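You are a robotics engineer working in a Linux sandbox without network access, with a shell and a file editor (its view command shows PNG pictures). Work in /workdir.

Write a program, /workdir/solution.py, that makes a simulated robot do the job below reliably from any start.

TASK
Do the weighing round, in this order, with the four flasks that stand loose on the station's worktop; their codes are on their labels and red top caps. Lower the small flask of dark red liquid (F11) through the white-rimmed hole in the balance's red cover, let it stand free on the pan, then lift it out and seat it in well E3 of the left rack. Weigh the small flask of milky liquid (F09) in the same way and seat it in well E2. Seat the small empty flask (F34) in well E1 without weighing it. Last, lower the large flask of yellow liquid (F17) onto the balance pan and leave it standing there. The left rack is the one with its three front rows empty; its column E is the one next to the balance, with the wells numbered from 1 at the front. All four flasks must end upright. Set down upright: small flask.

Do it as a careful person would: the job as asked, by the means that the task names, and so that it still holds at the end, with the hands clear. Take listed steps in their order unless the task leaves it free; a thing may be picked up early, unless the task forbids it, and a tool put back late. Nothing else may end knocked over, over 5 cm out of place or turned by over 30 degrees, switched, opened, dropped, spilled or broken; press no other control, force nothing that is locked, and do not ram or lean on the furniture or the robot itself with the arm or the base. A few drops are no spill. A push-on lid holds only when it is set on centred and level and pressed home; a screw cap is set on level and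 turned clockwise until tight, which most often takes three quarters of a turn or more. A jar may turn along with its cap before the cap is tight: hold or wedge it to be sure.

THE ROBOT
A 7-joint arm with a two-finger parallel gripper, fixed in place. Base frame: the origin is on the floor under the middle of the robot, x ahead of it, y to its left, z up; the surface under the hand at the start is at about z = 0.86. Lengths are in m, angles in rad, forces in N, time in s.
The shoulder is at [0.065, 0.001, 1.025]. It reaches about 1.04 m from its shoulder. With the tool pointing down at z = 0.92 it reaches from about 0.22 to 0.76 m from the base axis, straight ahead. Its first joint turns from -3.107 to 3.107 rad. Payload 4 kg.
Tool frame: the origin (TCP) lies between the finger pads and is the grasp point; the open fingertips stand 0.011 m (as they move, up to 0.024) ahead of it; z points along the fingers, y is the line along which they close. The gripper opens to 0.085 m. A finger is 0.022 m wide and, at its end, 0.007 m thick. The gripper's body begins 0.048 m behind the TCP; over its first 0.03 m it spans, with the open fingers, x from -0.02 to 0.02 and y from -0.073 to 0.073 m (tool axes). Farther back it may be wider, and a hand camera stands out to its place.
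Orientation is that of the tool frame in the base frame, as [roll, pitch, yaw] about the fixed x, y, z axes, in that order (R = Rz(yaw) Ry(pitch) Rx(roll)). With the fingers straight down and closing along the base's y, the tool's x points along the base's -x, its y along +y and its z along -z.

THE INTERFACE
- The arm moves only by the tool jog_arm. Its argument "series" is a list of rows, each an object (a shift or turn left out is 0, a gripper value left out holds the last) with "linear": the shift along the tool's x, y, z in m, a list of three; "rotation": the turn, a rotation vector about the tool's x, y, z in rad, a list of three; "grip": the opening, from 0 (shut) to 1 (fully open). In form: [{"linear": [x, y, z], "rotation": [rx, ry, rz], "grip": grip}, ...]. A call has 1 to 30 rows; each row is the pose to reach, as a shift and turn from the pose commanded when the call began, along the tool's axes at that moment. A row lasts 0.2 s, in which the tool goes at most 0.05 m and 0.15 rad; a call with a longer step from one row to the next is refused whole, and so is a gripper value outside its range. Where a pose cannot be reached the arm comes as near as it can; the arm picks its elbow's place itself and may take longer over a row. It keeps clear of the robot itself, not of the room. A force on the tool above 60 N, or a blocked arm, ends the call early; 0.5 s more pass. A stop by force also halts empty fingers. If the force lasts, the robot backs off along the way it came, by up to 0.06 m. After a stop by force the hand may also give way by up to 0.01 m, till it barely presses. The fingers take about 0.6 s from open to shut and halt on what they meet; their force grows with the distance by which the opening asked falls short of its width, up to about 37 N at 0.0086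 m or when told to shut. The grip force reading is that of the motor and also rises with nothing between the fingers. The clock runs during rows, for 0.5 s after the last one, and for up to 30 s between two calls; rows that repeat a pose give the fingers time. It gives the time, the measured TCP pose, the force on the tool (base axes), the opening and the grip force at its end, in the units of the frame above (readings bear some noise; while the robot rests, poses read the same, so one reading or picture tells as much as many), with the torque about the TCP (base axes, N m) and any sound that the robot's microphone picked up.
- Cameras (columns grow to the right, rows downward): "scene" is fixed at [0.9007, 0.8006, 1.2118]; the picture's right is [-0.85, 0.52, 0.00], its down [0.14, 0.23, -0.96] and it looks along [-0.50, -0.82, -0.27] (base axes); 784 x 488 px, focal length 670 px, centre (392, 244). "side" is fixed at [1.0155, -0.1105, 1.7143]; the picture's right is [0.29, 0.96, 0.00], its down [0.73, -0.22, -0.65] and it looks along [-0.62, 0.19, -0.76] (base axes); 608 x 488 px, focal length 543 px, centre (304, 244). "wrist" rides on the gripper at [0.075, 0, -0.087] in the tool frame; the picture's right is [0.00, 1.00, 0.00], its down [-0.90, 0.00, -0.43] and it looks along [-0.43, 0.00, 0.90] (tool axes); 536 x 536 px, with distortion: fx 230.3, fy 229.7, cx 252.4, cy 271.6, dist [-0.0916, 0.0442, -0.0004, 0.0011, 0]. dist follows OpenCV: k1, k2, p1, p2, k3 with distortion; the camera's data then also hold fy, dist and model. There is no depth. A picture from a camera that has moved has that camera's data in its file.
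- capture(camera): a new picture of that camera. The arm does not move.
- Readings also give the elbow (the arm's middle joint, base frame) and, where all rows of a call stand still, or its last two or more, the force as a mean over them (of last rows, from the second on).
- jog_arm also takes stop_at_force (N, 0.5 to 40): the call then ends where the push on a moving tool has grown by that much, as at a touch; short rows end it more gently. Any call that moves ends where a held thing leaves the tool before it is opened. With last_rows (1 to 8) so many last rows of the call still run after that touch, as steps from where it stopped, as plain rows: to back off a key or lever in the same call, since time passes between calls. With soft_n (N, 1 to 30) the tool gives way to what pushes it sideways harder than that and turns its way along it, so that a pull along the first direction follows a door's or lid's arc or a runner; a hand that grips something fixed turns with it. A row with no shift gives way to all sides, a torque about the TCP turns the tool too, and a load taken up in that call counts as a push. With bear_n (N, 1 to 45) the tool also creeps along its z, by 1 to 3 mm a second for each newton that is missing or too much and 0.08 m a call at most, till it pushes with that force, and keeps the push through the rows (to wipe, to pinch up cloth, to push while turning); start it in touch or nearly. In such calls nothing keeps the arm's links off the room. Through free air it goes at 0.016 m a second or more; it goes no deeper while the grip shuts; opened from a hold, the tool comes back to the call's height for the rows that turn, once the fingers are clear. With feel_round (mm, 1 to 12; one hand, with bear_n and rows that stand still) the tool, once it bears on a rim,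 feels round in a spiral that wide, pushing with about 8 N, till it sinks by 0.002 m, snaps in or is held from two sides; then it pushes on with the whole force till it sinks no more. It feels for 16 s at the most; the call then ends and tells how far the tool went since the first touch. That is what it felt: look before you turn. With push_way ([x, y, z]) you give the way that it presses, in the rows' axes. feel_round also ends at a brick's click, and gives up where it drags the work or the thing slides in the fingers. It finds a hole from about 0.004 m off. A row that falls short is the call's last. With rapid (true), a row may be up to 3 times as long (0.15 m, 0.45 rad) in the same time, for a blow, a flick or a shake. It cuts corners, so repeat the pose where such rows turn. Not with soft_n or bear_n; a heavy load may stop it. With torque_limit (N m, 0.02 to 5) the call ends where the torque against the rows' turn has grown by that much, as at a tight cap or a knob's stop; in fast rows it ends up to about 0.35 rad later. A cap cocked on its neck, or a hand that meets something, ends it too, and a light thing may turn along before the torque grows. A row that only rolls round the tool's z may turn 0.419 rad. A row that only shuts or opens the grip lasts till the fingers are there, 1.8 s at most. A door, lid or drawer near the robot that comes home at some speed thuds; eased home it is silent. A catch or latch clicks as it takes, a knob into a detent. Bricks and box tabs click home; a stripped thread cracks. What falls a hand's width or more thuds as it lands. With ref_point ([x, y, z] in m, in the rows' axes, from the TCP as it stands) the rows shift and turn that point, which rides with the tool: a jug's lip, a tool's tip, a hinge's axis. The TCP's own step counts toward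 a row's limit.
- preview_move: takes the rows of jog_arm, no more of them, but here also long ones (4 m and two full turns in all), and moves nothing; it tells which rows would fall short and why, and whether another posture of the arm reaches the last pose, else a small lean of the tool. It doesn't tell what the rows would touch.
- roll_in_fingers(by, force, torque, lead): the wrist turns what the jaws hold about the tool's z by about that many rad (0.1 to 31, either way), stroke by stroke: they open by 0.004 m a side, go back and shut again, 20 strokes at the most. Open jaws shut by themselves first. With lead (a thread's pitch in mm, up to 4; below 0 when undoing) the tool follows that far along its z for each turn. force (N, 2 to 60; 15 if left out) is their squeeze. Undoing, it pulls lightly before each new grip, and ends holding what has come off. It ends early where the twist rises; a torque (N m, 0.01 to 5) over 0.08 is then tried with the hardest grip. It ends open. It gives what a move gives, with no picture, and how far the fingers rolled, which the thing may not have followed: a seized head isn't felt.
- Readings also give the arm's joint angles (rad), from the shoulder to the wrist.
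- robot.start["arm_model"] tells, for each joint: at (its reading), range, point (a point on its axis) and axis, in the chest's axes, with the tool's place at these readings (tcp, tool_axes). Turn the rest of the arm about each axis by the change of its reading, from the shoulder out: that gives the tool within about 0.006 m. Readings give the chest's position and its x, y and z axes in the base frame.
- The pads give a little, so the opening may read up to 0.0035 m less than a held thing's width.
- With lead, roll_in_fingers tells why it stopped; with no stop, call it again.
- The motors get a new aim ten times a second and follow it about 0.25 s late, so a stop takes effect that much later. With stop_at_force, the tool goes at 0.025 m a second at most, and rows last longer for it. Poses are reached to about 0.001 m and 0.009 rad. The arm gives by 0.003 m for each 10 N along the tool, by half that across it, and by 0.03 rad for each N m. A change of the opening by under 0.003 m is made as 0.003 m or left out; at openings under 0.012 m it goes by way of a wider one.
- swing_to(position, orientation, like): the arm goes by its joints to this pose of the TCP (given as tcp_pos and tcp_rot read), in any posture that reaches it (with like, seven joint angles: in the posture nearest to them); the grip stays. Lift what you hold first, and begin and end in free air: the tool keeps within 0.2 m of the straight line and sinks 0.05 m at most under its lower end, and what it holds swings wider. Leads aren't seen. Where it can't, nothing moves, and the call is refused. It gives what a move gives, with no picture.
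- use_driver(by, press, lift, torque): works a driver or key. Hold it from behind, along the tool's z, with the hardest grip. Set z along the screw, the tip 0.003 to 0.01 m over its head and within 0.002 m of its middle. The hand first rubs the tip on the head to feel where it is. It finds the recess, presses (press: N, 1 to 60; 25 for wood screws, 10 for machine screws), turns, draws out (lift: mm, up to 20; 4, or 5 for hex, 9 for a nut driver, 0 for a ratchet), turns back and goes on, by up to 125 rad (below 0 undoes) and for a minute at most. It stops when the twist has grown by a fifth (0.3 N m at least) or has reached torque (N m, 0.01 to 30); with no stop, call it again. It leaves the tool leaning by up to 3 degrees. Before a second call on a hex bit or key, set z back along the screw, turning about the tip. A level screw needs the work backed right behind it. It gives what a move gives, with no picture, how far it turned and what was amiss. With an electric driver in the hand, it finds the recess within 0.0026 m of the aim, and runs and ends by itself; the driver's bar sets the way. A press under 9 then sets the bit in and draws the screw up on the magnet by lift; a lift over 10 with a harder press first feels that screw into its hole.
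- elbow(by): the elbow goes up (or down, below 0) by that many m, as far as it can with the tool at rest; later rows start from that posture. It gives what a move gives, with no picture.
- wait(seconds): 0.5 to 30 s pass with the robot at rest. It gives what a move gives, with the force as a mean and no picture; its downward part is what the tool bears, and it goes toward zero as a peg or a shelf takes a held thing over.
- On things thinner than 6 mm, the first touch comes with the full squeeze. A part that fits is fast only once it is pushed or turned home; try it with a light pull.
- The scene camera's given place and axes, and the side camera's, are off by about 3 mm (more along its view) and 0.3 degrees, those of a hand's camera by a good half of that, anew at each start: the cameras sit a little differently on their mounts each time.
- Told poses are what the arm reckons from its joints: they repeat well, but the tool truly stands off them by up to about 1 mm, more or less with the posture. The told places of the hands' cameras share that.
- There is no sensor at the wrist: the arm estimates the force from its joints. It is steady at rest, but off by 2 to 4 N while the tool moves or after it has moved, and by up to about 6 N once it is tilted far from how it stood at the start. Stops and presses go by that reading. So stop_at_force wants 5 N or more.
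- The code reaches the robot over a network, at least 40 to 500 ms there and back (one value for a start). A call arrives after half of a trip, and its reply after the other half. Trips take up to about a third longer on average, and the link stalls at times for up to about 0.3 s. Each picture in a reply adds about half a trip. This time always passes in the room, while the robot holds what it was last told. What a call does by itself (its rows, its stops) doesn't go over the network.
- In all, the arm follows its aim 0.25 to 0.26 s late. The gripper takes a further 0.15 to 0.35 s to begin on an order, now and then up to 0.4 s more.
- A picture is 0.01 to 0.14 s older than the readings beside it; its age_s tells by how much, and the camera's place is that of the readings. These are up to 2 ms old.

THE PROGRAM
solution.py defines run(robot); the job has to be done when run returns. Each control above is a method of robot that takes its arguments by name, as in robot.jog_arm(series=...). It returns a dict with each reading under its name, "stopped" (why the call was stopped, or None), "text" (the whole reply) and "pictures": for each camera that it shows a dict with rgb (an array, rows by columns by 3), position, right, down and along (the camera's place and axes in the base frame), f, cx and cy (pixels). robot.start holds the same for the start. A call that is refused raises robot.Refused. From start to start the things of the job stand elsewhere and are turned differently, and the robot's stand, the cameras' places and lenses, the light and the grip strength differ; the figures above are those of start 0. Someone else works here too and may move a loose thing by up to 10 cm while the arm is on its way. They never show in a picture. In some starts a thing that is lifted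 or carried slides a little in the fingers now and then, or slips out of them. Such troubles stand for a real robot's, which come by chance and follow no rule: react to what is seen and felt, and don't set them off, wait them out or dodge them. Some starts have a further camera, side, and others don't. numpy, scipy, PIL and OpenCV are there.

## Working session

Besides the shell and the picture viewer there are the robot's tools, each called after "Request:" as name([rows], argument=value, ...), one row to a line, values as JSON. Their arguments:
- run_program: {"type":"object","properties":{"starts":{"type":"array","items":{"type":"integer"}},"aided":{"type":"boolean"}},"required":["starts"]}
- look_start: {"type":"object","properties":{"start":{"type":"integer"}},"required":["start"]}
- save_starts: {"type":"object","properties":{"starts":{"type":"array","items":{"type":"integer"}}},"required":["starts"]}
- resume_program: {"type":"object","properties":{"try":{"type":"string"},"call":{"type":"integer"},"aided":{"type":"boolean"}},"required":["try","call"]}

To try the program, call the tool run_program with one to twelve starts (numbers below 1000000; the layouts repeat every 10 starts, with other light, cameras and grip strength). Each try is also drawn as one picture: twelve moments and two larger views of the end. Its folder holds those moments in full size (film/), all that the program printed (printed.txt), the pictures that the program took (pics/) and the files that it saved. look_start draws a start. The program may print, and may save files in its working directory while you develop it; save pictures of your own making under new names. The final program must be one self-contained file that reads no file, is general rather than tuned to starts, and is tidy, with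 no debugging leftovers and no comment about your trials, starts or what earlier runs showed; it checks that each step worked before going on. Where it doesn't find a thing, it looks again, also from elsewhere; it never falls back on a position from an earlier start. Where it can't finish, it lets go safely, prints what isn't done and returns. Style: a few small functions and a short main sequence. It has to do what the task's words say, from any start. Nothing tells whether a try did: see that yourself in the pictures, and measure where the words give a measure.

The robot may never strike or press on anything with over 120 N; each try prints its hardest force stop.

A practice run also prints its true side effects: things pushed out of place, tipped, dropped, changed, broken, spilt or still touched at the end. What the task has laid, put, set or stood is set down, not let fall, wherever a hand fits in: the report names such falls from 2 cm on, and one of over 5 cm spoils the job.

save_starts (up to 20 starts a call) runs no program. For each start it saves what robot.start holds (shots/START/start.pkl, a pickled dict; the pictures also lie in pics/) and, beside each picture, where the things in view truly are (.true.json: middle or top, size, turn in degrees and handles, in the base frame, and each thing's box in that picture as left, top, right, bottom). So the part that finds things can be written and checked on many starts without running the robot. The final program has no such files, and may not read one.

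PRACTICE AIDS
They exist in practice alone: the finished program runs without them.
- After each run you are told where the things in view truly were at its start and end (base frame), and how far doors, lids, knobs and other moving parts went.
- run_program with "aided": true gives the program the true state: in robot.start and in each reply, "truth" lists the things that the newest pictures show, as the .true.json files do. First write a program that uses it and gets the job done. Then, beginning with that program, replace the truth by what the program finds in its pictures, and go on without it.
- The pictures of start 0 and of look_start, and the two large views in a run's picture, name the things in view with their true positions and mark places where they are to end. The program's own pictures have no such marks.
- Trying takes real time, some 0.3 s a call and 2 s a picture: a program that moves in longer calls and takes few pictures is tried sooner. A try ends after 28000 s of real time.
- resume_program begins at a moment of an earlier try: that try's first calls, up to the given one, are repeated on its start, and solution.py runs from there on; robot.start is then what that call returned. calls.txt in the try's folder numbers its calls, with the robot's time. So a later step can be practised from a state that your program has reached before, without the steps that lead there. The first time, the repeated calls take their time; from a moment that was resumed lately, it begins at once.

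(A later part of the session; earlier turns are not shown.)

View /workdir/my/a.png

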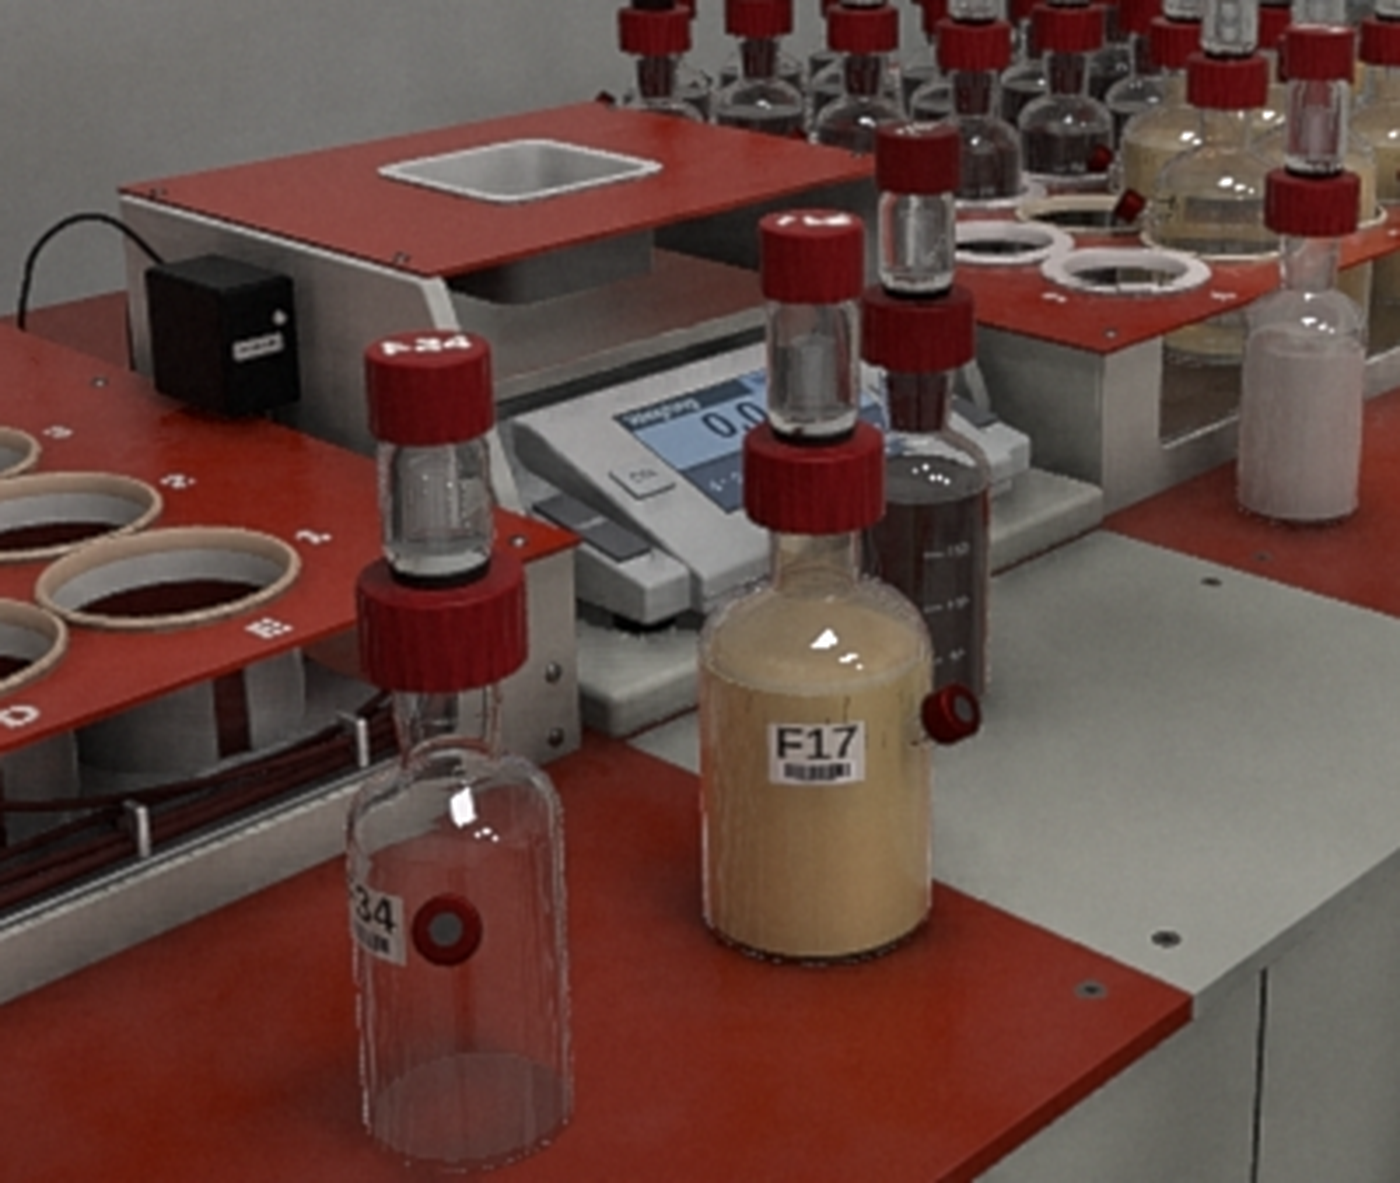

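View /workdir/my/b.png

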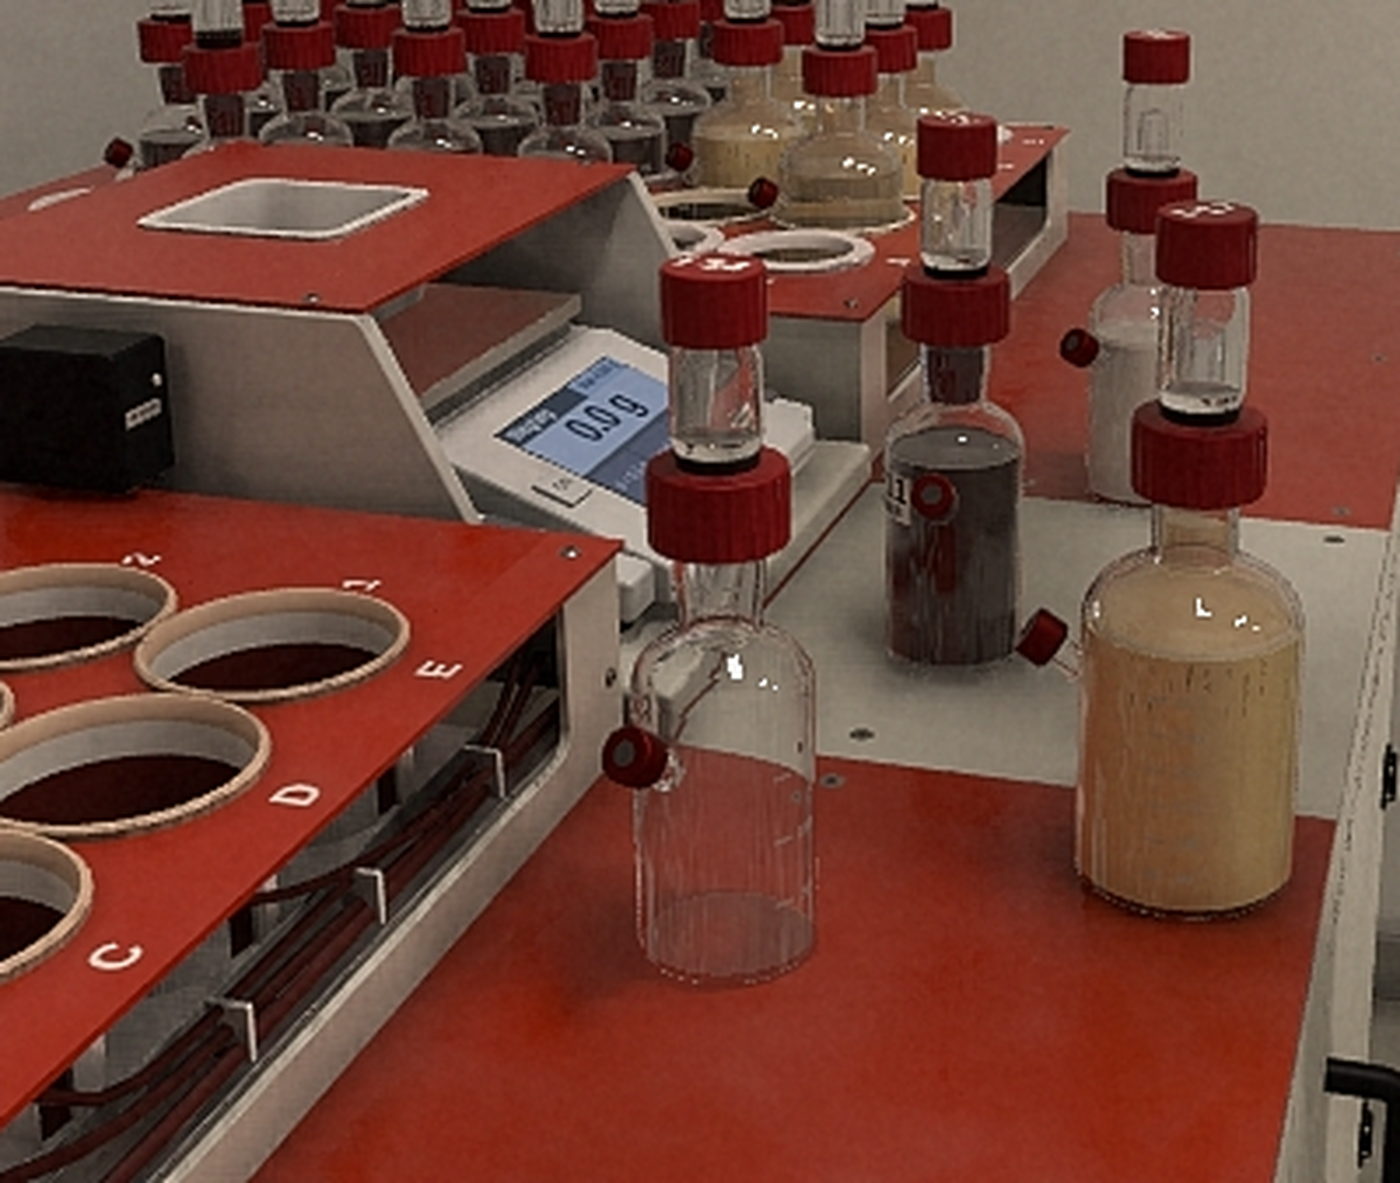

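```bash
cd /workdir; mkdir -p dev; cat > dev/base.py <<'E'
import numpy as np, cv2, pickle, time
from scipy.spatial.transform import Rotation as Rot

def tool_axes(az, dip):
    """Tool frame pointing along azimuth az, dip below level, camera on top."""
    z = np.array([np.cos(az)*np.cos(dip), np.sin(az)*np.cos(dip), -np.sin(dip)])
    x = np.array([np.cos(az)*np.sin(dip), np.sin(az)*np.sin(dip), np.cos(dip)])
    return np.column_stack([x, np.cross(z, x), z])

class Kin:
    def __init__(s, start):
        m = start['arm_model']; A = np.array(start['chest axes']).T; c = np.array(start['chest position'])
        s.q0 = np.array(m['at']); s.lim = np.array(m['range'])
        s.pt = np.array(m['point']) @ A.T + c; s.ax = np.array(m['axis']) @ A.T
        s.ax /= np.linalg.norm(s.ax, axis=1)[:, None]
        s.tcp = A @ m['tcp'] + c; s.R = A @ np.array(m['tool_axes']).T
    def fk(s, q):
        R = np.eye(3); t = np.zeros(3); P = []; W = []
        turns = Rot.from_rotvec(s.ax * (q - s.q0)[:, None]).as_matrix()
        for i in range(7):
            P.append(R @ s.pt[i] + t); W.append(R @ s.ax[i])
            t = t + R @ (s.pt[i] - turns[i] @ s.pt[i]); R = R @ turns[i]
        return R @ s.tcp + t, R @ s.R, np.array(P), np.array(W)
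    def ik(s, p, R, q, lock=True):
        q = np.array(q, float)
        for _ in range(80):
            pp, RR, P, W = s.fk(q)
            e = np.r_[p - pp, 0.3 * Rot.from_matrix(R @ RR.T).as_rotvec()]
            if np.linalg.norm(e) < 3e-4: return q
            J = np.vstack([np.cross(W, pp - P).T, 0.3 * W.T])
            if lock: J[:, 2] = 0
            d = J.T @ np.linalg.solve(J @ J.T + 1e-4 * np.eye(6), e)
            q = np.clip(q + d * min(1, 0.4 / np.abs(d).max()), s.lim[:, 0], s.lim[:, 1])
        return None

class Arm:
    def __init__(s, robot):
        s.r = robot; s.last = robot.start; s.kin = Kin(robot.start); s.sync()
    def sync(s):
        s.p = np.array(s.last['tcp_pos']); s.R = Rot.from_euler('xyz', s.last['tcp_rot']).as_matrix()
    def go(s, p, R=None, step=0.04, turn=0.12, grip=None, hold=0, **kw):
        p = np.array(p, float); R = s.R if R is None else R
        rv = Rot.from_matrix(s.R.T @ R).as_rotvec(); d = s.R.T @ (p - s.p)
        n = int(max(1, np.ceil(np.linalg.norm(d) / step), np.ceil(np.linalg.norm(rv) / turn)))
        rows = [dict(linear=(d * k / n).tolist(), rotation=(rv * k / n).tolist()) for k in range(1, n + 1)]
        rows += [dict(rows[-1]) for _ in range(hold)]
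        if grip is not None:
            for r in rows: r['grip'] = grip
        s.last = s.r.jog_arm(series=rows, **kw); s.p, s.R = p, R
        s.show('go', p)
        if s.last['stopped']: s.sync()
        return s.last
    def swing(s, p, R, like):
        s.last = s.r.swing_to(position=list(map(float, p)), orientation=Rot.from_matrix(R).as_euler('xyz').tolist(), like=list(map(float, like)))
        s.p, s.R = np.array(p, float), R
        s.show('swing', p)
    def show(s, tag, p):
        l = s.last
        print(tag, np.round(p, 4), 't', l['t'], l['tcp_pos'], 'dR', np.round(Rot.from_matrix(s.R.T @ Rot.from_euler('xyz', l['tcp_rot']).as_matrix()).as_rotvec(), 3), 'F', l['force'], 'gap', l['finger_gap'], l['grip_force'], 'q', l['joint angles'], 'el', l['elbow'], l['stopped'], list(l['pictures']))
E
cat > dev/ex1.py <<'E'
def run(robot):
    a = Arm(robot); pics = []
    def cap(c='wrist'):
        r = robot.capture(camera=c); p = r['pictures'][c]; p['cam'] = c; p['tcp'] = a.last['tcp_pos']; p['rot'] = a.last['tcp_rot']; pics.append(p)
        return r
    a.go([a.p[0], a.p[1], 1.32]); print(a.last['text']); print(a.last.keys())
    r = cap(); print(r['text'], r.keys())
    D = np.radians
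    first = True
    for p, az, dip in [((0.40, -0.15, 1.33), -25, 70), ((0.42, 0.0, 1.33), 0, 70), ((0.38, 0.25, 1.33), 35, 70), ((0.72, 0.282, 1.12), 20, 55), ((0.62, 0.282, 1.12), -20, 55), ((0.62, 0.282, 1.2), -20, 55),((0.72, -0.01, 1.2), 0, 50), ((0.72, -0.01, 1.1), 0, 55), ((0.72, -0.03, 1.1), 50, 45), ((0.72, 0.02, 1.1), -50, 45), ((0.6, 0, 1.22), -50, 35), ((0.421, 0.035, 1.22), -60, 35), ((0.421, 0.035, 1.13), -60, 35)]:
        R = tool_axes(D(az), D(dip))
        if first:
            q = a.kin.ik(np.array(p), R, [-0.4, 0.2, 0, 1.2, 0, 1.2, 0]); print(q)
            a.swing(p, R, q); first = False
        else: a.go(p, R)
        cap()
    cap('scene'); cap('side')
    pickle.dump(pics, open('pics.pkl', 'wb'))
E
cat dev/base.py dev/ex1.py > solution.py
```

```text
(no output)
```

Request:
run_program(starts=[10], aided=true)

```text
start 10: the program ran to its end; ended at 54 s after 30 calls; force stops 0; side effects: none; picture: runs/002_start10/film.png
truly, at the start (base frame, m): small fermentation flask middle [0.42, 0.046, 0.939], turned -177.0 degrees; left rack well E3 top [0.77, 0.282, 0.893], turned -90.0 degrees; small fermentation flask middle [0.383, -0.17, 0.939], turned 137.0 degrees; left rack well E2 top [0.681, 0.282, 0.893], turned -90.0 degrees; small fermentation flask middle [0.439, 0.289, 0.939], turned 161.0 degrees; left rack well E1 top [0.592, 0.282, 0.893], turned -90.0 degrees; large fermentation flask middle [0.31, 0.194, 0.939], turned 97.0 degrees; vent cap middle [0.421, 0.035, 1.077], turned -177.0 degrees; vent cap middle [0.375, -0.178, 1.082], turned 137.0 degrees; airlock middle [0.421, 0.035, 1.041], turned -177.0 degrees; airlock middle [0.375, -0.178, 1.044], turned 137.0 degrees; vent cap middle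 [0.299, 0.193, 1.082], turned 97.0 degrees; airlock middle [0.299, 0.193, 1.044], turned 97.0 degrees; balance test key middle [0.583, -0.091, 0.928], slid to -0.0 (shut 0.0, open 0.002); balance log key middle [0.58, -0.12, 0.916], slid to -0.0 (shut 0.0, open 0.002); balance power key middle [0.583, 0.069, 0.928], slid to -0.0 (shut 0.0, open 0.002)
truly, at the end (base frame, m): small fermentation flask middle [0.42, 0.046, 0.939], turned -177.0 degrees; left rack well E3 top [0.77, 0.282, 0.893], turned -90.0 degrees; small fermentation flask middle [0.383, -0.17, 0.939], turned 137.0 degrees; left rack well E2 top [0.681, 0.282, 0.893], turned -90.0 degrees; small fermentation flask middle [0.439, 0.289, 0.939], turned 161.0 degrees; left rack well E1 top [0.592, 0.282, 0.893], turned -90.0 degrees; large fermentation flask middle [0.31, 0.194, 0.939], turned 97.0 degrees; vent cap middle [0.421, 0.035, 1.077], turned -177.0 degrees; airlock middle [0.421, 0.035, 1.041], turned -177.0 degrees; vent cap middle [0.299, 0.193, 1.082], turned 97.0 degrees; airlock middle [0.299, 0.193, 1.044], turned 97.0 degrees; vent cap middle [0.375, -0.178, 1.082], turned 137.0 degrees; airlock middle [0.375, -0.178, 1.044], turned 137.0 degrees; vent cap middle [0.435, 0.279, 1.076], turned 161.0 degrees; balance power key middle [0.583, 0.069, 0.928], slid to -0.0 (shut 0.0, open 0.002); airlock middle [0.435, 0.279, 1.041], turned 161.0 degrees
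truly, parts that move: balance test key slides from 0 (shut) to 2 (open) mm: -0 at the start, -0 to -0 on the way, -0 at the end; balance log key slides from 0 (shut) to 2 (open) mm: -0 at the start, -0 to -0 on the way, -0 at the end; balance power key slides from 0 (shut) to 2 (open) mm: -0 at the start, -0 to -0 on the way, -0 at the end; balance tare key slides from 0 (shut) to 2 (open) mm: -0 at the start, -0 to -0 on the way, -0 at the end
, -0.157, 0.965, 0.016, 1.81, -0.031] el [0.0619, -0.0069, 1.4461] None []
go [0.42 0.   1.33] t 14.4 [0.4206, 0.0004, 1.3301] dR [ 0.001 -0.002  0.   ] F [-1.7, -1.0, 0.4] gap 0.0851 0.0 q [-0.351, -0.005, -0.34, 0.983, -0.005, 1.815, 0.009] el [0.0541, -0.004, 1.446] None []
go [0.38 0.25 1.33] t 18.2 [0.3805, 0.2492, 1.33] dR [-0.    -0.002  0.002] F [-0.5, 0.2, 0.5] gap 0.0851 0.1 q [0.15, 0.141, -0.703, 0.855, 0.175, 1.831, -0.15] el [0.116, 0.001, 1.442] None []
go [0.72  0.282 1.12 ] t 22.8 [0.7197, 0.2814, 1.12] dR [ 0.003 -0.004 -0.002] F [-0.6, 0.6, -0.4] gap 0.0851 0.0 q [0.176, 0.62, -0.513, 1.004, 0.457, 0.995, -0.302] el [0.299, 0.036, 1.369] None []
go [0.62  0.282 1.12 ] t 26.3 [0.62, 0.2819, 1.1192] dR [-0.004  0.003 -0.002] F [-1.8, 0.5, 1.2] gap 0.0851 0.0 q [0.606, 0.531, -0.209, 1.103, 0.684, 1.288, -1.241] el [0.2369, 0.116, 1.3891] None []
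go [0.62  0.282 1.2  ] t 28.2 [0.6205, 0.2815, 1.1993] dR [ 0.002 -0.002  0.002] F [-1.6, 0.9, 1.0] gap 0.0851 0.1 q [0.621, 0.543, -0.208, 0.82, 0.651, 1.503, -1.084] el [0.239, 0.1211, 1.3861] None []
go [ 0.72 -0.01  1.2 ] t 32.2 [0.72, -0.0085, 1.2001] dR [ 0.001 -0.     0.   ] F [-2.3, 0.0, 1.1] gap 0.0851 0.1 q [-0.25, 0.384, -0.377, 1.143, 0.213, 0.942, -0.113] el [0.21, -0.044, 1.4162] None []
go [ 0.72 -0.01  1.1 ] t 35.1 [0.7197, -0.0099, 1.1002] dR [-0.001  0.001  0.   ] F [-1.7, -0.8, -0.9] gap 0.0851 0.0 q [-0.237, 0.449, -0.346, 1.314, 0.232, 0.796, -0.141] el [0.2341, -0.0481, 1.405] None []
go [ 0.72 -0.03  1.1 ] t 38.4 [0.7196, -0.0298, 1.1007] dR [-0.005 -0.002 -0.001] F [0.6, 0.7, -1.6] gap 0.0851 0.0 q [-0.778, 0.789, -0.963, 1.084, -0.023, 1.054, 1.023] el [0.264, -0.213, 1.3251] None []
go [0.72 0.02 1.1 ] t 43.9 [0.7202, 0.0195, 1.0994] dR [ 0.002  0.004 -0.001] F [-3.8, 0.3, -0.3] gap 0.0851 0.1 q [0.688, 0.665, 0.691, 1.141, 0.309, 1.056, -1.168] el [0.2678, 0.162, 1.3531] None []
go [0.6  0.   1.22] t 46.4 [0.5999, -0.0008, 1.2194] dR [ 0.006  0.    -0.005] F [-3.3, 0.1, 0.2] gap 0.0851 0.0 q [1.087, 0.323, 0.878, 1.438, 0.681, 1.131, -1.339] el [0.131, 0.1181, 1.422] None []
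go [0.421 0.035 1.22 ] t 49.0 [0.4208, 0.0351, 1.2203] dR [ 0.009 -0.002 -0.004] F [-3.6, -0.6, 1.0] gap 0.0851 0.0 q [1.545, 0.075, 0.789, 1.662, 0.878, 1.66, -1.815] el [0.0681, 0.0358, 1.444] None []
go [0.421 0.035 1.13 ] t 51.9 [0.4214, 0.0347, 1.1301] dR [ 0.001 -0.002 -0.   ] F [-3.7, 0.2, 0.9] gap 0.0851 0.1 q [1.539, 0.173, 0.845, 1.883, 0.822, 1.424, -1.988] el [0.07, 0.0771, 1.438] None []
```

```bash
cd /workdir; ls runs runs/002_start10 runs/002_start10/pics | head -90 | tr '\n' ' '; head -c 2000 runs/002_start10/printed.txt; cat > dev/mont.py <<'E'
import sys,glob
from PIL import Image
def mont(files,out,cols=4,s=1.0):
    ims=[Image.open(f) if isinstance(f,str) else Image.fromarray(f) for f in files]
    W=int(max(i.width for i in ims)*s);H=int(max(i.height for i in ims)*s)
    m=Image.new('RGB',(W*min(cols,len(ims)),H*((len(ims)+cols-1)//cols)))
    for k,i in enumerate(ims): m.paste(i.resize((int(i.width*s),int(i.height*s)),Image.LANCZOS),(k%cols*W,k//cols*H))
    m.save(out)
if __name__=='__main__': mont(sys.argv[4:],sys.argv[1],int(sys.argv[2]),float(sys.argv[3]))
E
python3 dev/mont.py my/a.png 4 0.85 $(ls runs/002_start10/pics/*wrist.png | tail -13 | grep -v xx | sed '6d')
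```

```text
runs: 002_start10  runs/002_start10: calls.txt film film.png pics pics.pkl printed.txt solution.py  runs/002_start10/pics: 000_scene.json 000_scene.png 000_side.json 000_side.png 000_wrist.json 000_wrist.png 002_wrist.json 002_wrist.png 005_wrist.json 005_wrist.png 007_wrist.json 007_wrist.png 010_wrist.json 010_wrist.png 012_wrist.json 012_wrist.png 015_wrist.json 015_wrist.png 017_wrist.json 017_wrist.png 020_wrist.json 020_wrist.png 023_wrist.json 023_wrist.png 025_wrist.json 025_wrist.png 028_wrist.json 028_wrist.png 030_wrist.json 030_wrist.png 033_wrist.json 033_wrist.png 035_wrist.json 035_wrist.png 036_scene.json 036_scene.png 037_side.json 037_side.png go [ 0.373 -0.053  1.32 ] t 2.2 [0.3729, -0.0535, 1.2754] dR [ 0.    -0.     0.001] F [-0.7, 0.3, -0.8] gap 0.0851 0.0 q [-2.613, -0.154, -2.14, 1.0, -0.147, 2.053, -2.744] el [0.1131, 0.048, 1.4399] None []
t: 2.2
tcp_pos: [0.3729, -0.0535, 1.2754]
tcp_rot: [-3.142, 0.002, -3.141]
force: [-0.7, 0.3, -0.8]
ft_torque: [-0.07, -0.01, -0.13]
finger_gap: 0.0851
grip_force: 0.0
joint angles: [-2.613, -0.154, -2.14, 1.0, -0.147, 2.053, -2.744]
elbow: [0.1131, 0.048, 1.4399]
out of reach, approached as far as the arm can: row 3 (row 3: joint 6 at its end (1 is at the shoulder); short by 0.005 m and 0.0 rad)
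joints allow a turn about the tool's z of: [0.175, -5.76]
chest position: [0.0001, 0.0001, 1.0249]
chest axes: [[1.0, 0.0, 0.0], [0.0, 1.0, 0.0], [0.0, 0.0, 1.0]]
dict_keys(['stopped', 'text', 't', 'tcp_pos', 'tcp_rot', 'force', 'ft_torque', 'finger_gap', 'grip_force', 'joint angles', 'elbow', 'out of reach, approached as far as the arm can', "joints allow a turn about the tool's z of", 'chest position', 'chest axes', 'truth', 'pictures'])
taken dict_keys(['stopped', 'text', 'taken', 'truth', 'pictures'])
[-0.41288397  0.01100797  0.          0.96888782  0.00808686  1.81275384
 -0.01997464]
swing [ 0.4  -0.15  1.33] t 11.8 [0.4003, -0.1497, 1.3298] dR [-0.001  0.002  0.005] F [-2.2, -0.3, -0.3] gap 0.0851 0.0 q [-0.56, 0.016, -0.157, 0.965, 0.016, 1.81, -0.031] el [0.0619, -0.0069, 1.4461] None []
go [0.42 0.   1.33] t 14.4 [0.4206, 0.0004, 1.3301] dR [ 0.001 -0.002  0.   ] F [-1.7, -1.0, 0.4] gap 0.0851 0.0 q [-0.351, -0.005, -0.34, 0.983, -0.005, 1.815, 0.009] el [0.0541, -0.004, 1.446] None []
go [0.38 0.25 1.33] t 18.2 [0.3805, 0.2492, 1.33] dR [-0.    -0.002  0.002] F [-0.5, 0.2, 0.5] gap 0.0851 0.1 q [0.15, 0.141, -0.703, 0.855, 0.175, 1.831, -0.15] el [0.116, 0.001, 1.442] None []
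go [0.72  0.282 1.12 ] t 22.8 [0.7197, 0.2814, 1.12] dR [ 0.003 -0.004 -0.002] F [-0.6, 0.6, -0.4] gap 0.0851 0.0 q [0.176, 0.62, -0.513, 1.004, 0.457, 0.995, -0.302] el [0.299, 0.036, 
```

View /workdir/my/a.png

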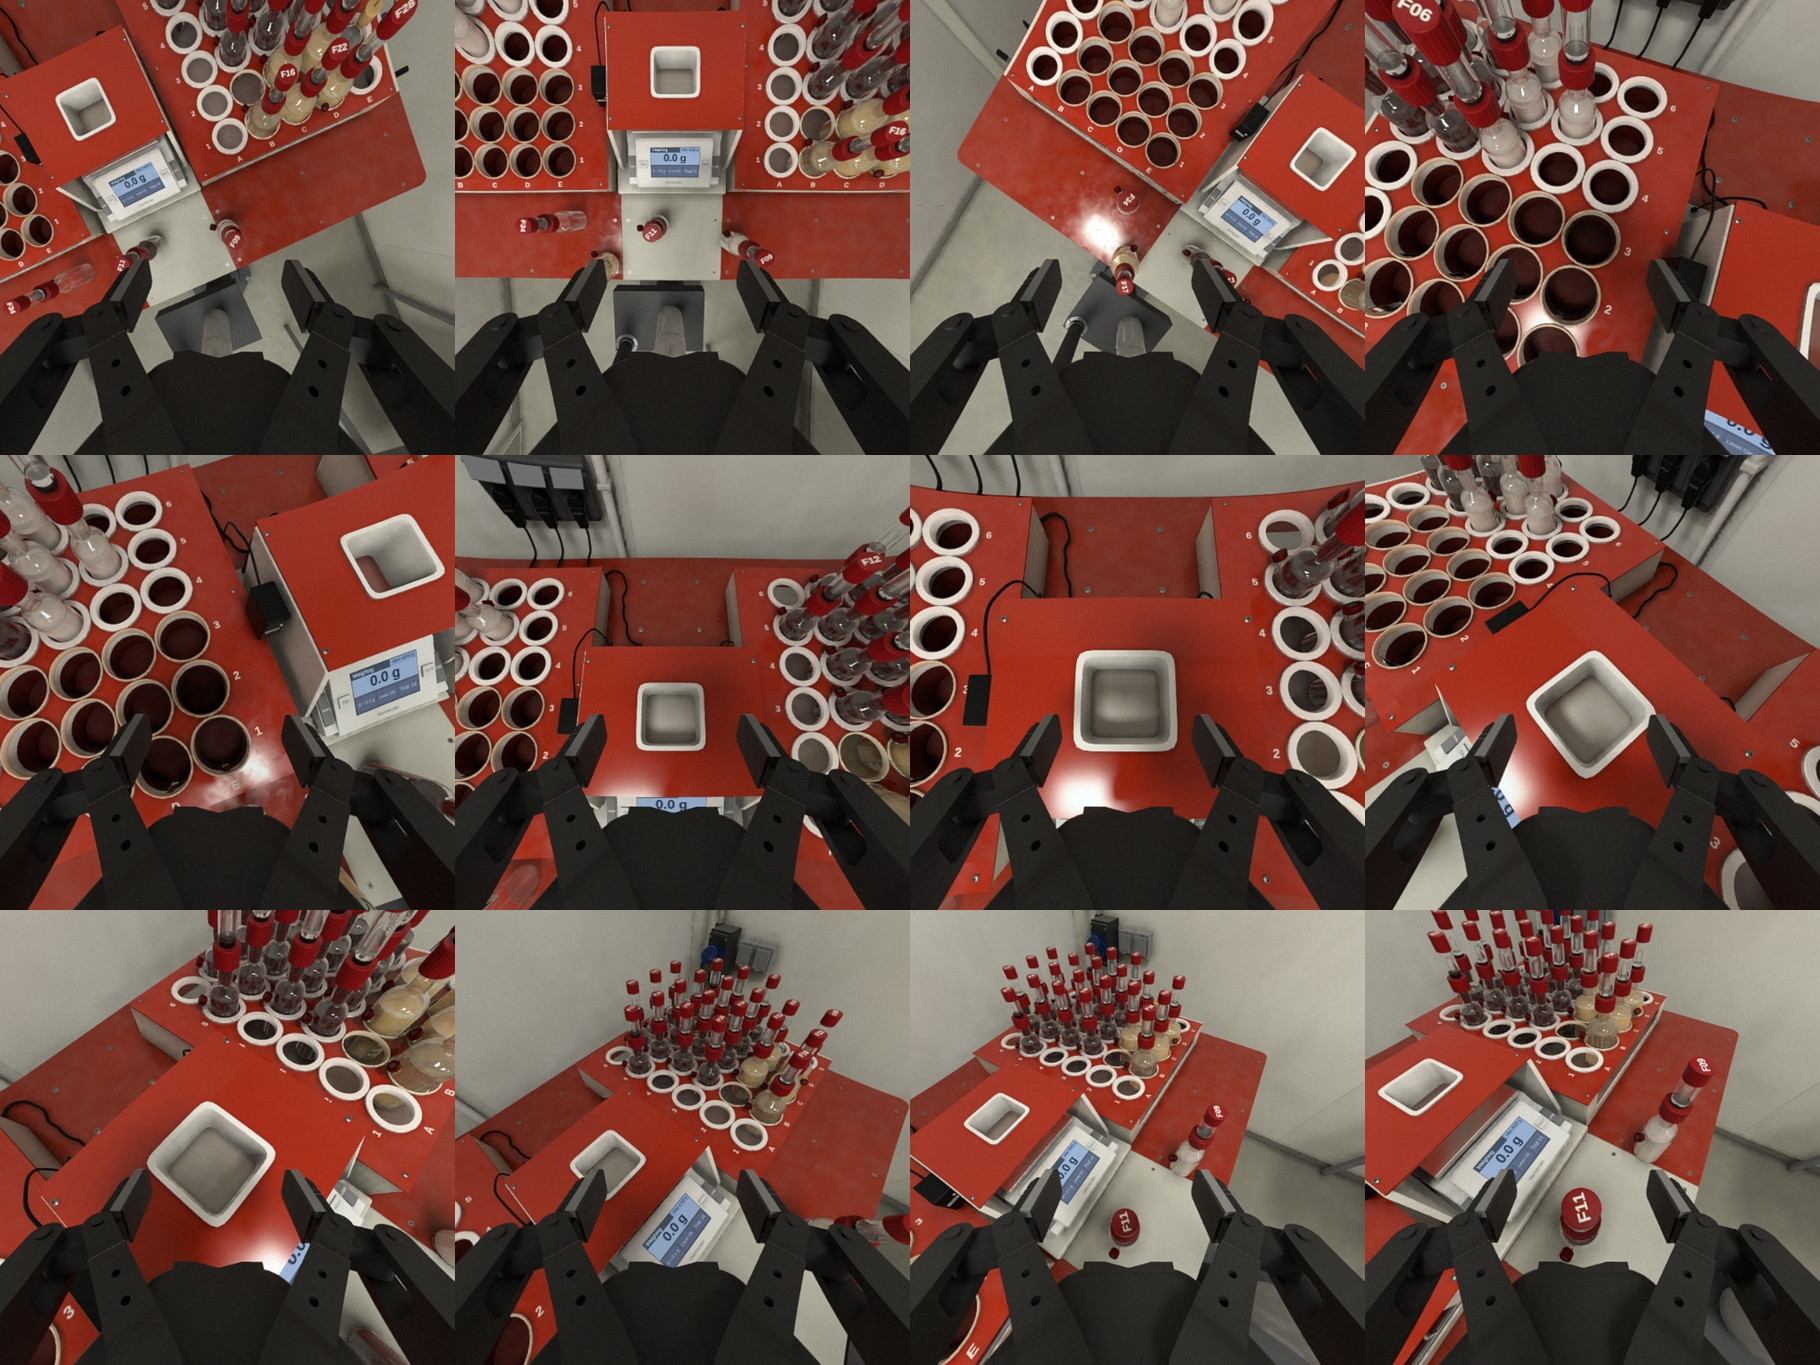

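```bash
cd /workdir; cat > dev/cam.py <<'E'
import numpy as np, cv2, pickle, json
from PIL import Image
def project(p, X):
    d = np.asarray(X, float) - p['position']
    z = d @ np.array(p['along']); z = np.where(z > 1e-3, z, np.nan)
    x = d @ np.array(p['right']) / z; y = d @ np.array(p['down']) / z
    if p.get('dist') is not None:
        k1, k2, p1, p2, k3 = p['dist']; r2 = x*x + y*y; g = 1 + r2*(k1 + r2*(k2 + r2*k3))
        x, y = x*g + 2*p1*x*y + p2*(r2 + 2*x*x), y*g + p1*(r2 + 2*y*y) + 2*p2*x*y
    return np.stack([p['cx'] + p['f']*x, p['cy'] + p.get('fy', p['f'])*y], -1)
def rays(p, uv):
    K = np.array([[p['f'],0,p['cx']],[0,p.get('fy',p['f']),p['cy']],[0,0,1]])
    d = np.array(p['dist'] if p.get('dist') is not None else [0]*5, float)
    n = cv2.undistortPointsIter(np.asarray(uv,float).reshape(-1,1,2),K,d,None,None,(3,30,1e-8)).reshape(-1,2)
    return n[:,:1]*p['right']+n[:,1:]*p['down']+p['along']
def onplane(p, uv, z):
    r = rays(p, uv); return p['position'] + r*((z-p['position'][2])/r[:,2:])
def sample(p, X, img=None):
    uv = np.nan_to_num(project(p, X), nan=-99).clip(-99,9999).astype(np.float32)
    return cv2.remap(p['rgb'] if img is None else img, uv[...,0], uv[...,1], cv2.INTER_CUBIC)
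def rect(p, c, half, z, res):
    g = np.arange(-half, half+res/2, res)
    X = np.stack(np.broadcast_arrays(c[0]-g[:,None], c[1]-g[None,:], z), -1)
    return sample(p, X)
def load(f):
    p = {k:(np.array(v) if isinstance(v,list) else v) for k,v in json.load(open(f[:-4]+'.json')).items()}; p['rgb']=np.array(Image.open(f).convert('RGB')); return p
E
cat > dev/m1.py <<'E'
import sys; sys.path.insert(0,'dev')
from cam import *
from mont import mont
P=pickle.load(open('runs/002_start10/pics.pkl','rb'))
for i,p in enumerate(P): print(i,p['cam'],p['position'],p['along'])
def sweep(idx,c,half,zs):
    out=[]
    for z in zs:
        R=[rect(P[i],c,half,z,0.001)[...,1].astype(np.float32) for i in idx]
        R=[cv2.GaussianBlur(r,(0,0),1)-cv2.GaussianBlur(r,(0,0),5) for r in R]
        R=[r/r.std() for r in R]
        out.append(np.mean(R,0).var())
    print(np.round(zs[np.argmax(out)],4),np.round(out,2))
sweep([1,2,3,7,8,9,10,11],(0.75,-0.01),0.06,np.arange(0.995,1.03,0.001))
sweep([2,3,4,5,6],(0.73,0.32),0.09,np.arange(0.94,0.975,0.001))
E
python3 dev/m1.py
```

```text
0 wrist [ 0.2974 -0.0522  1.3615] [ 4.321e-01 -1.000e-04 -9.018e-01]
1 wrist [ 0.4368 -0.1657  1.4368] [-0.0856  0.0385 -0.9956]
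2 wrist [4.6070e-01 8.0000e-04 1.4371e+00] [-0.0965  0.0016 -0.9953]
3 wrist [0.4133 0.274  1.4368] [-0.079  -0.0565 -0.9953]
4 wrist [0.7309 0.2865 1.2337] [ 0.1518  0.0568 -0.9868]
5 wrist [0.6305 0.2797 1.2333] [ 0.1569 -0.0617 -0.9857]
6 wrist [0.6306 0.2787 1.3132] [ 0.1564 -0.0547 -0.9862]
7 wrist [ 0.7212 -0.0074  1.3143] [ 0.2501 -0.001  -0.9682]
8 wrist [ 0.7308 -0.0085  1.2136] [ 1.667e-01 -5.000e-04 -9.860e-01]
9 wrist [ 0.7141 -0.0347  1.2143] [ 0.2157  0.2517 -0.9435]
10 wrist [0.7144 0.0278 1.2131] [ 0.2173 -0.2593 -0.941 ]
11 wrist [0.5814 0.0222 1.3303] [ 0.3176 -0.3769 -0.8701]
12 wrist [0.4068 0.0596 1.3308] [ 0.2468 -0.4254 -0.8707]
13 wrist [0.407  0.0604 1.2412] [ 0.2463 -0.4253 -0.8709]
14 scene [0.2056 0.8948 1.2519] [ 0.2518 -0.9266 -0.2794]
15 side [0.6575 0.6991 1.6274] [-0.2497 -0.6636 -0.7052]
1.019 [0.21 0.21 0.21 0.21 0.21 0.21 0.21 0.21 0.22 0.23 0.24 0.26 0.28 0.31
 0.35 0.41 0.47 0.53 0.59 0.65 0.71 0.77 0.81 0.84 0.85 0.83 0.79 0.73
 0.66 0.6  0.53 0.47 0.42 0.37 0.34 0.31]
0.944 [0.63 0.67 0.69 0.72 0.73 0.72 0.7  0.67 0.63 0.59 0.54 0.49 0.45 0.41
 0.38 0.35 0.33 0.31 0.3  0.29 0.28 0.28 0.27 0.26 0.25 0.24 0.23 0.22
 0.21 0.21 0.2  0.2  0.19 0.19 0.19 0.19]
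```

```bash
cd /workdir; cat > dev/m2.py <<'E'
import sys; sys.path.insert(0,'dev')
from cam import *
from mont import mont
P=pickle.load(open('runs/002_start10/pics.pkl','rb'))
def grid(im,res,step=0.01):
    im=im.copy(); n=im.shape[0]; c=(n-1)/2
    for k in range(-30,31):
        v=int(round(c+k*step/res))
        if 0<=v<n:
            L=14 if k%5==0 else 6
            cv2.line(im,(v,int(c)-L),(v,int(c)+L),(0,255,255),1); cv2.line(im,(int(c)-L,v),(int(c)+L,v),(0,255,255),1)
    return im
o=[grid(rect(P[8],(0.75,-0.01),0.06,1.019,0.0002),0.0002), grid(rect(P[4],(0.77,0.282),0.06,0.948,0.0002),0.0002),grid(rect(P[2],(0.6,-0.01),0.6,0.86,0.002),0.002,0.02),grid(rect(P[2],(0.75,-0.01),0.3,1.017,0.001),0.001,0.02),grid(rect(P[3],(0.75,0.29),0.6,0.86,0.002),0.002,0.02),grid(rect(P[6],(0.77,0.282),0.3,0.945,0.001),0.001,0.02)]
mont(o,'my/a.png',3)
E
python3 dev/m2.py
```

```text
(no output)
```

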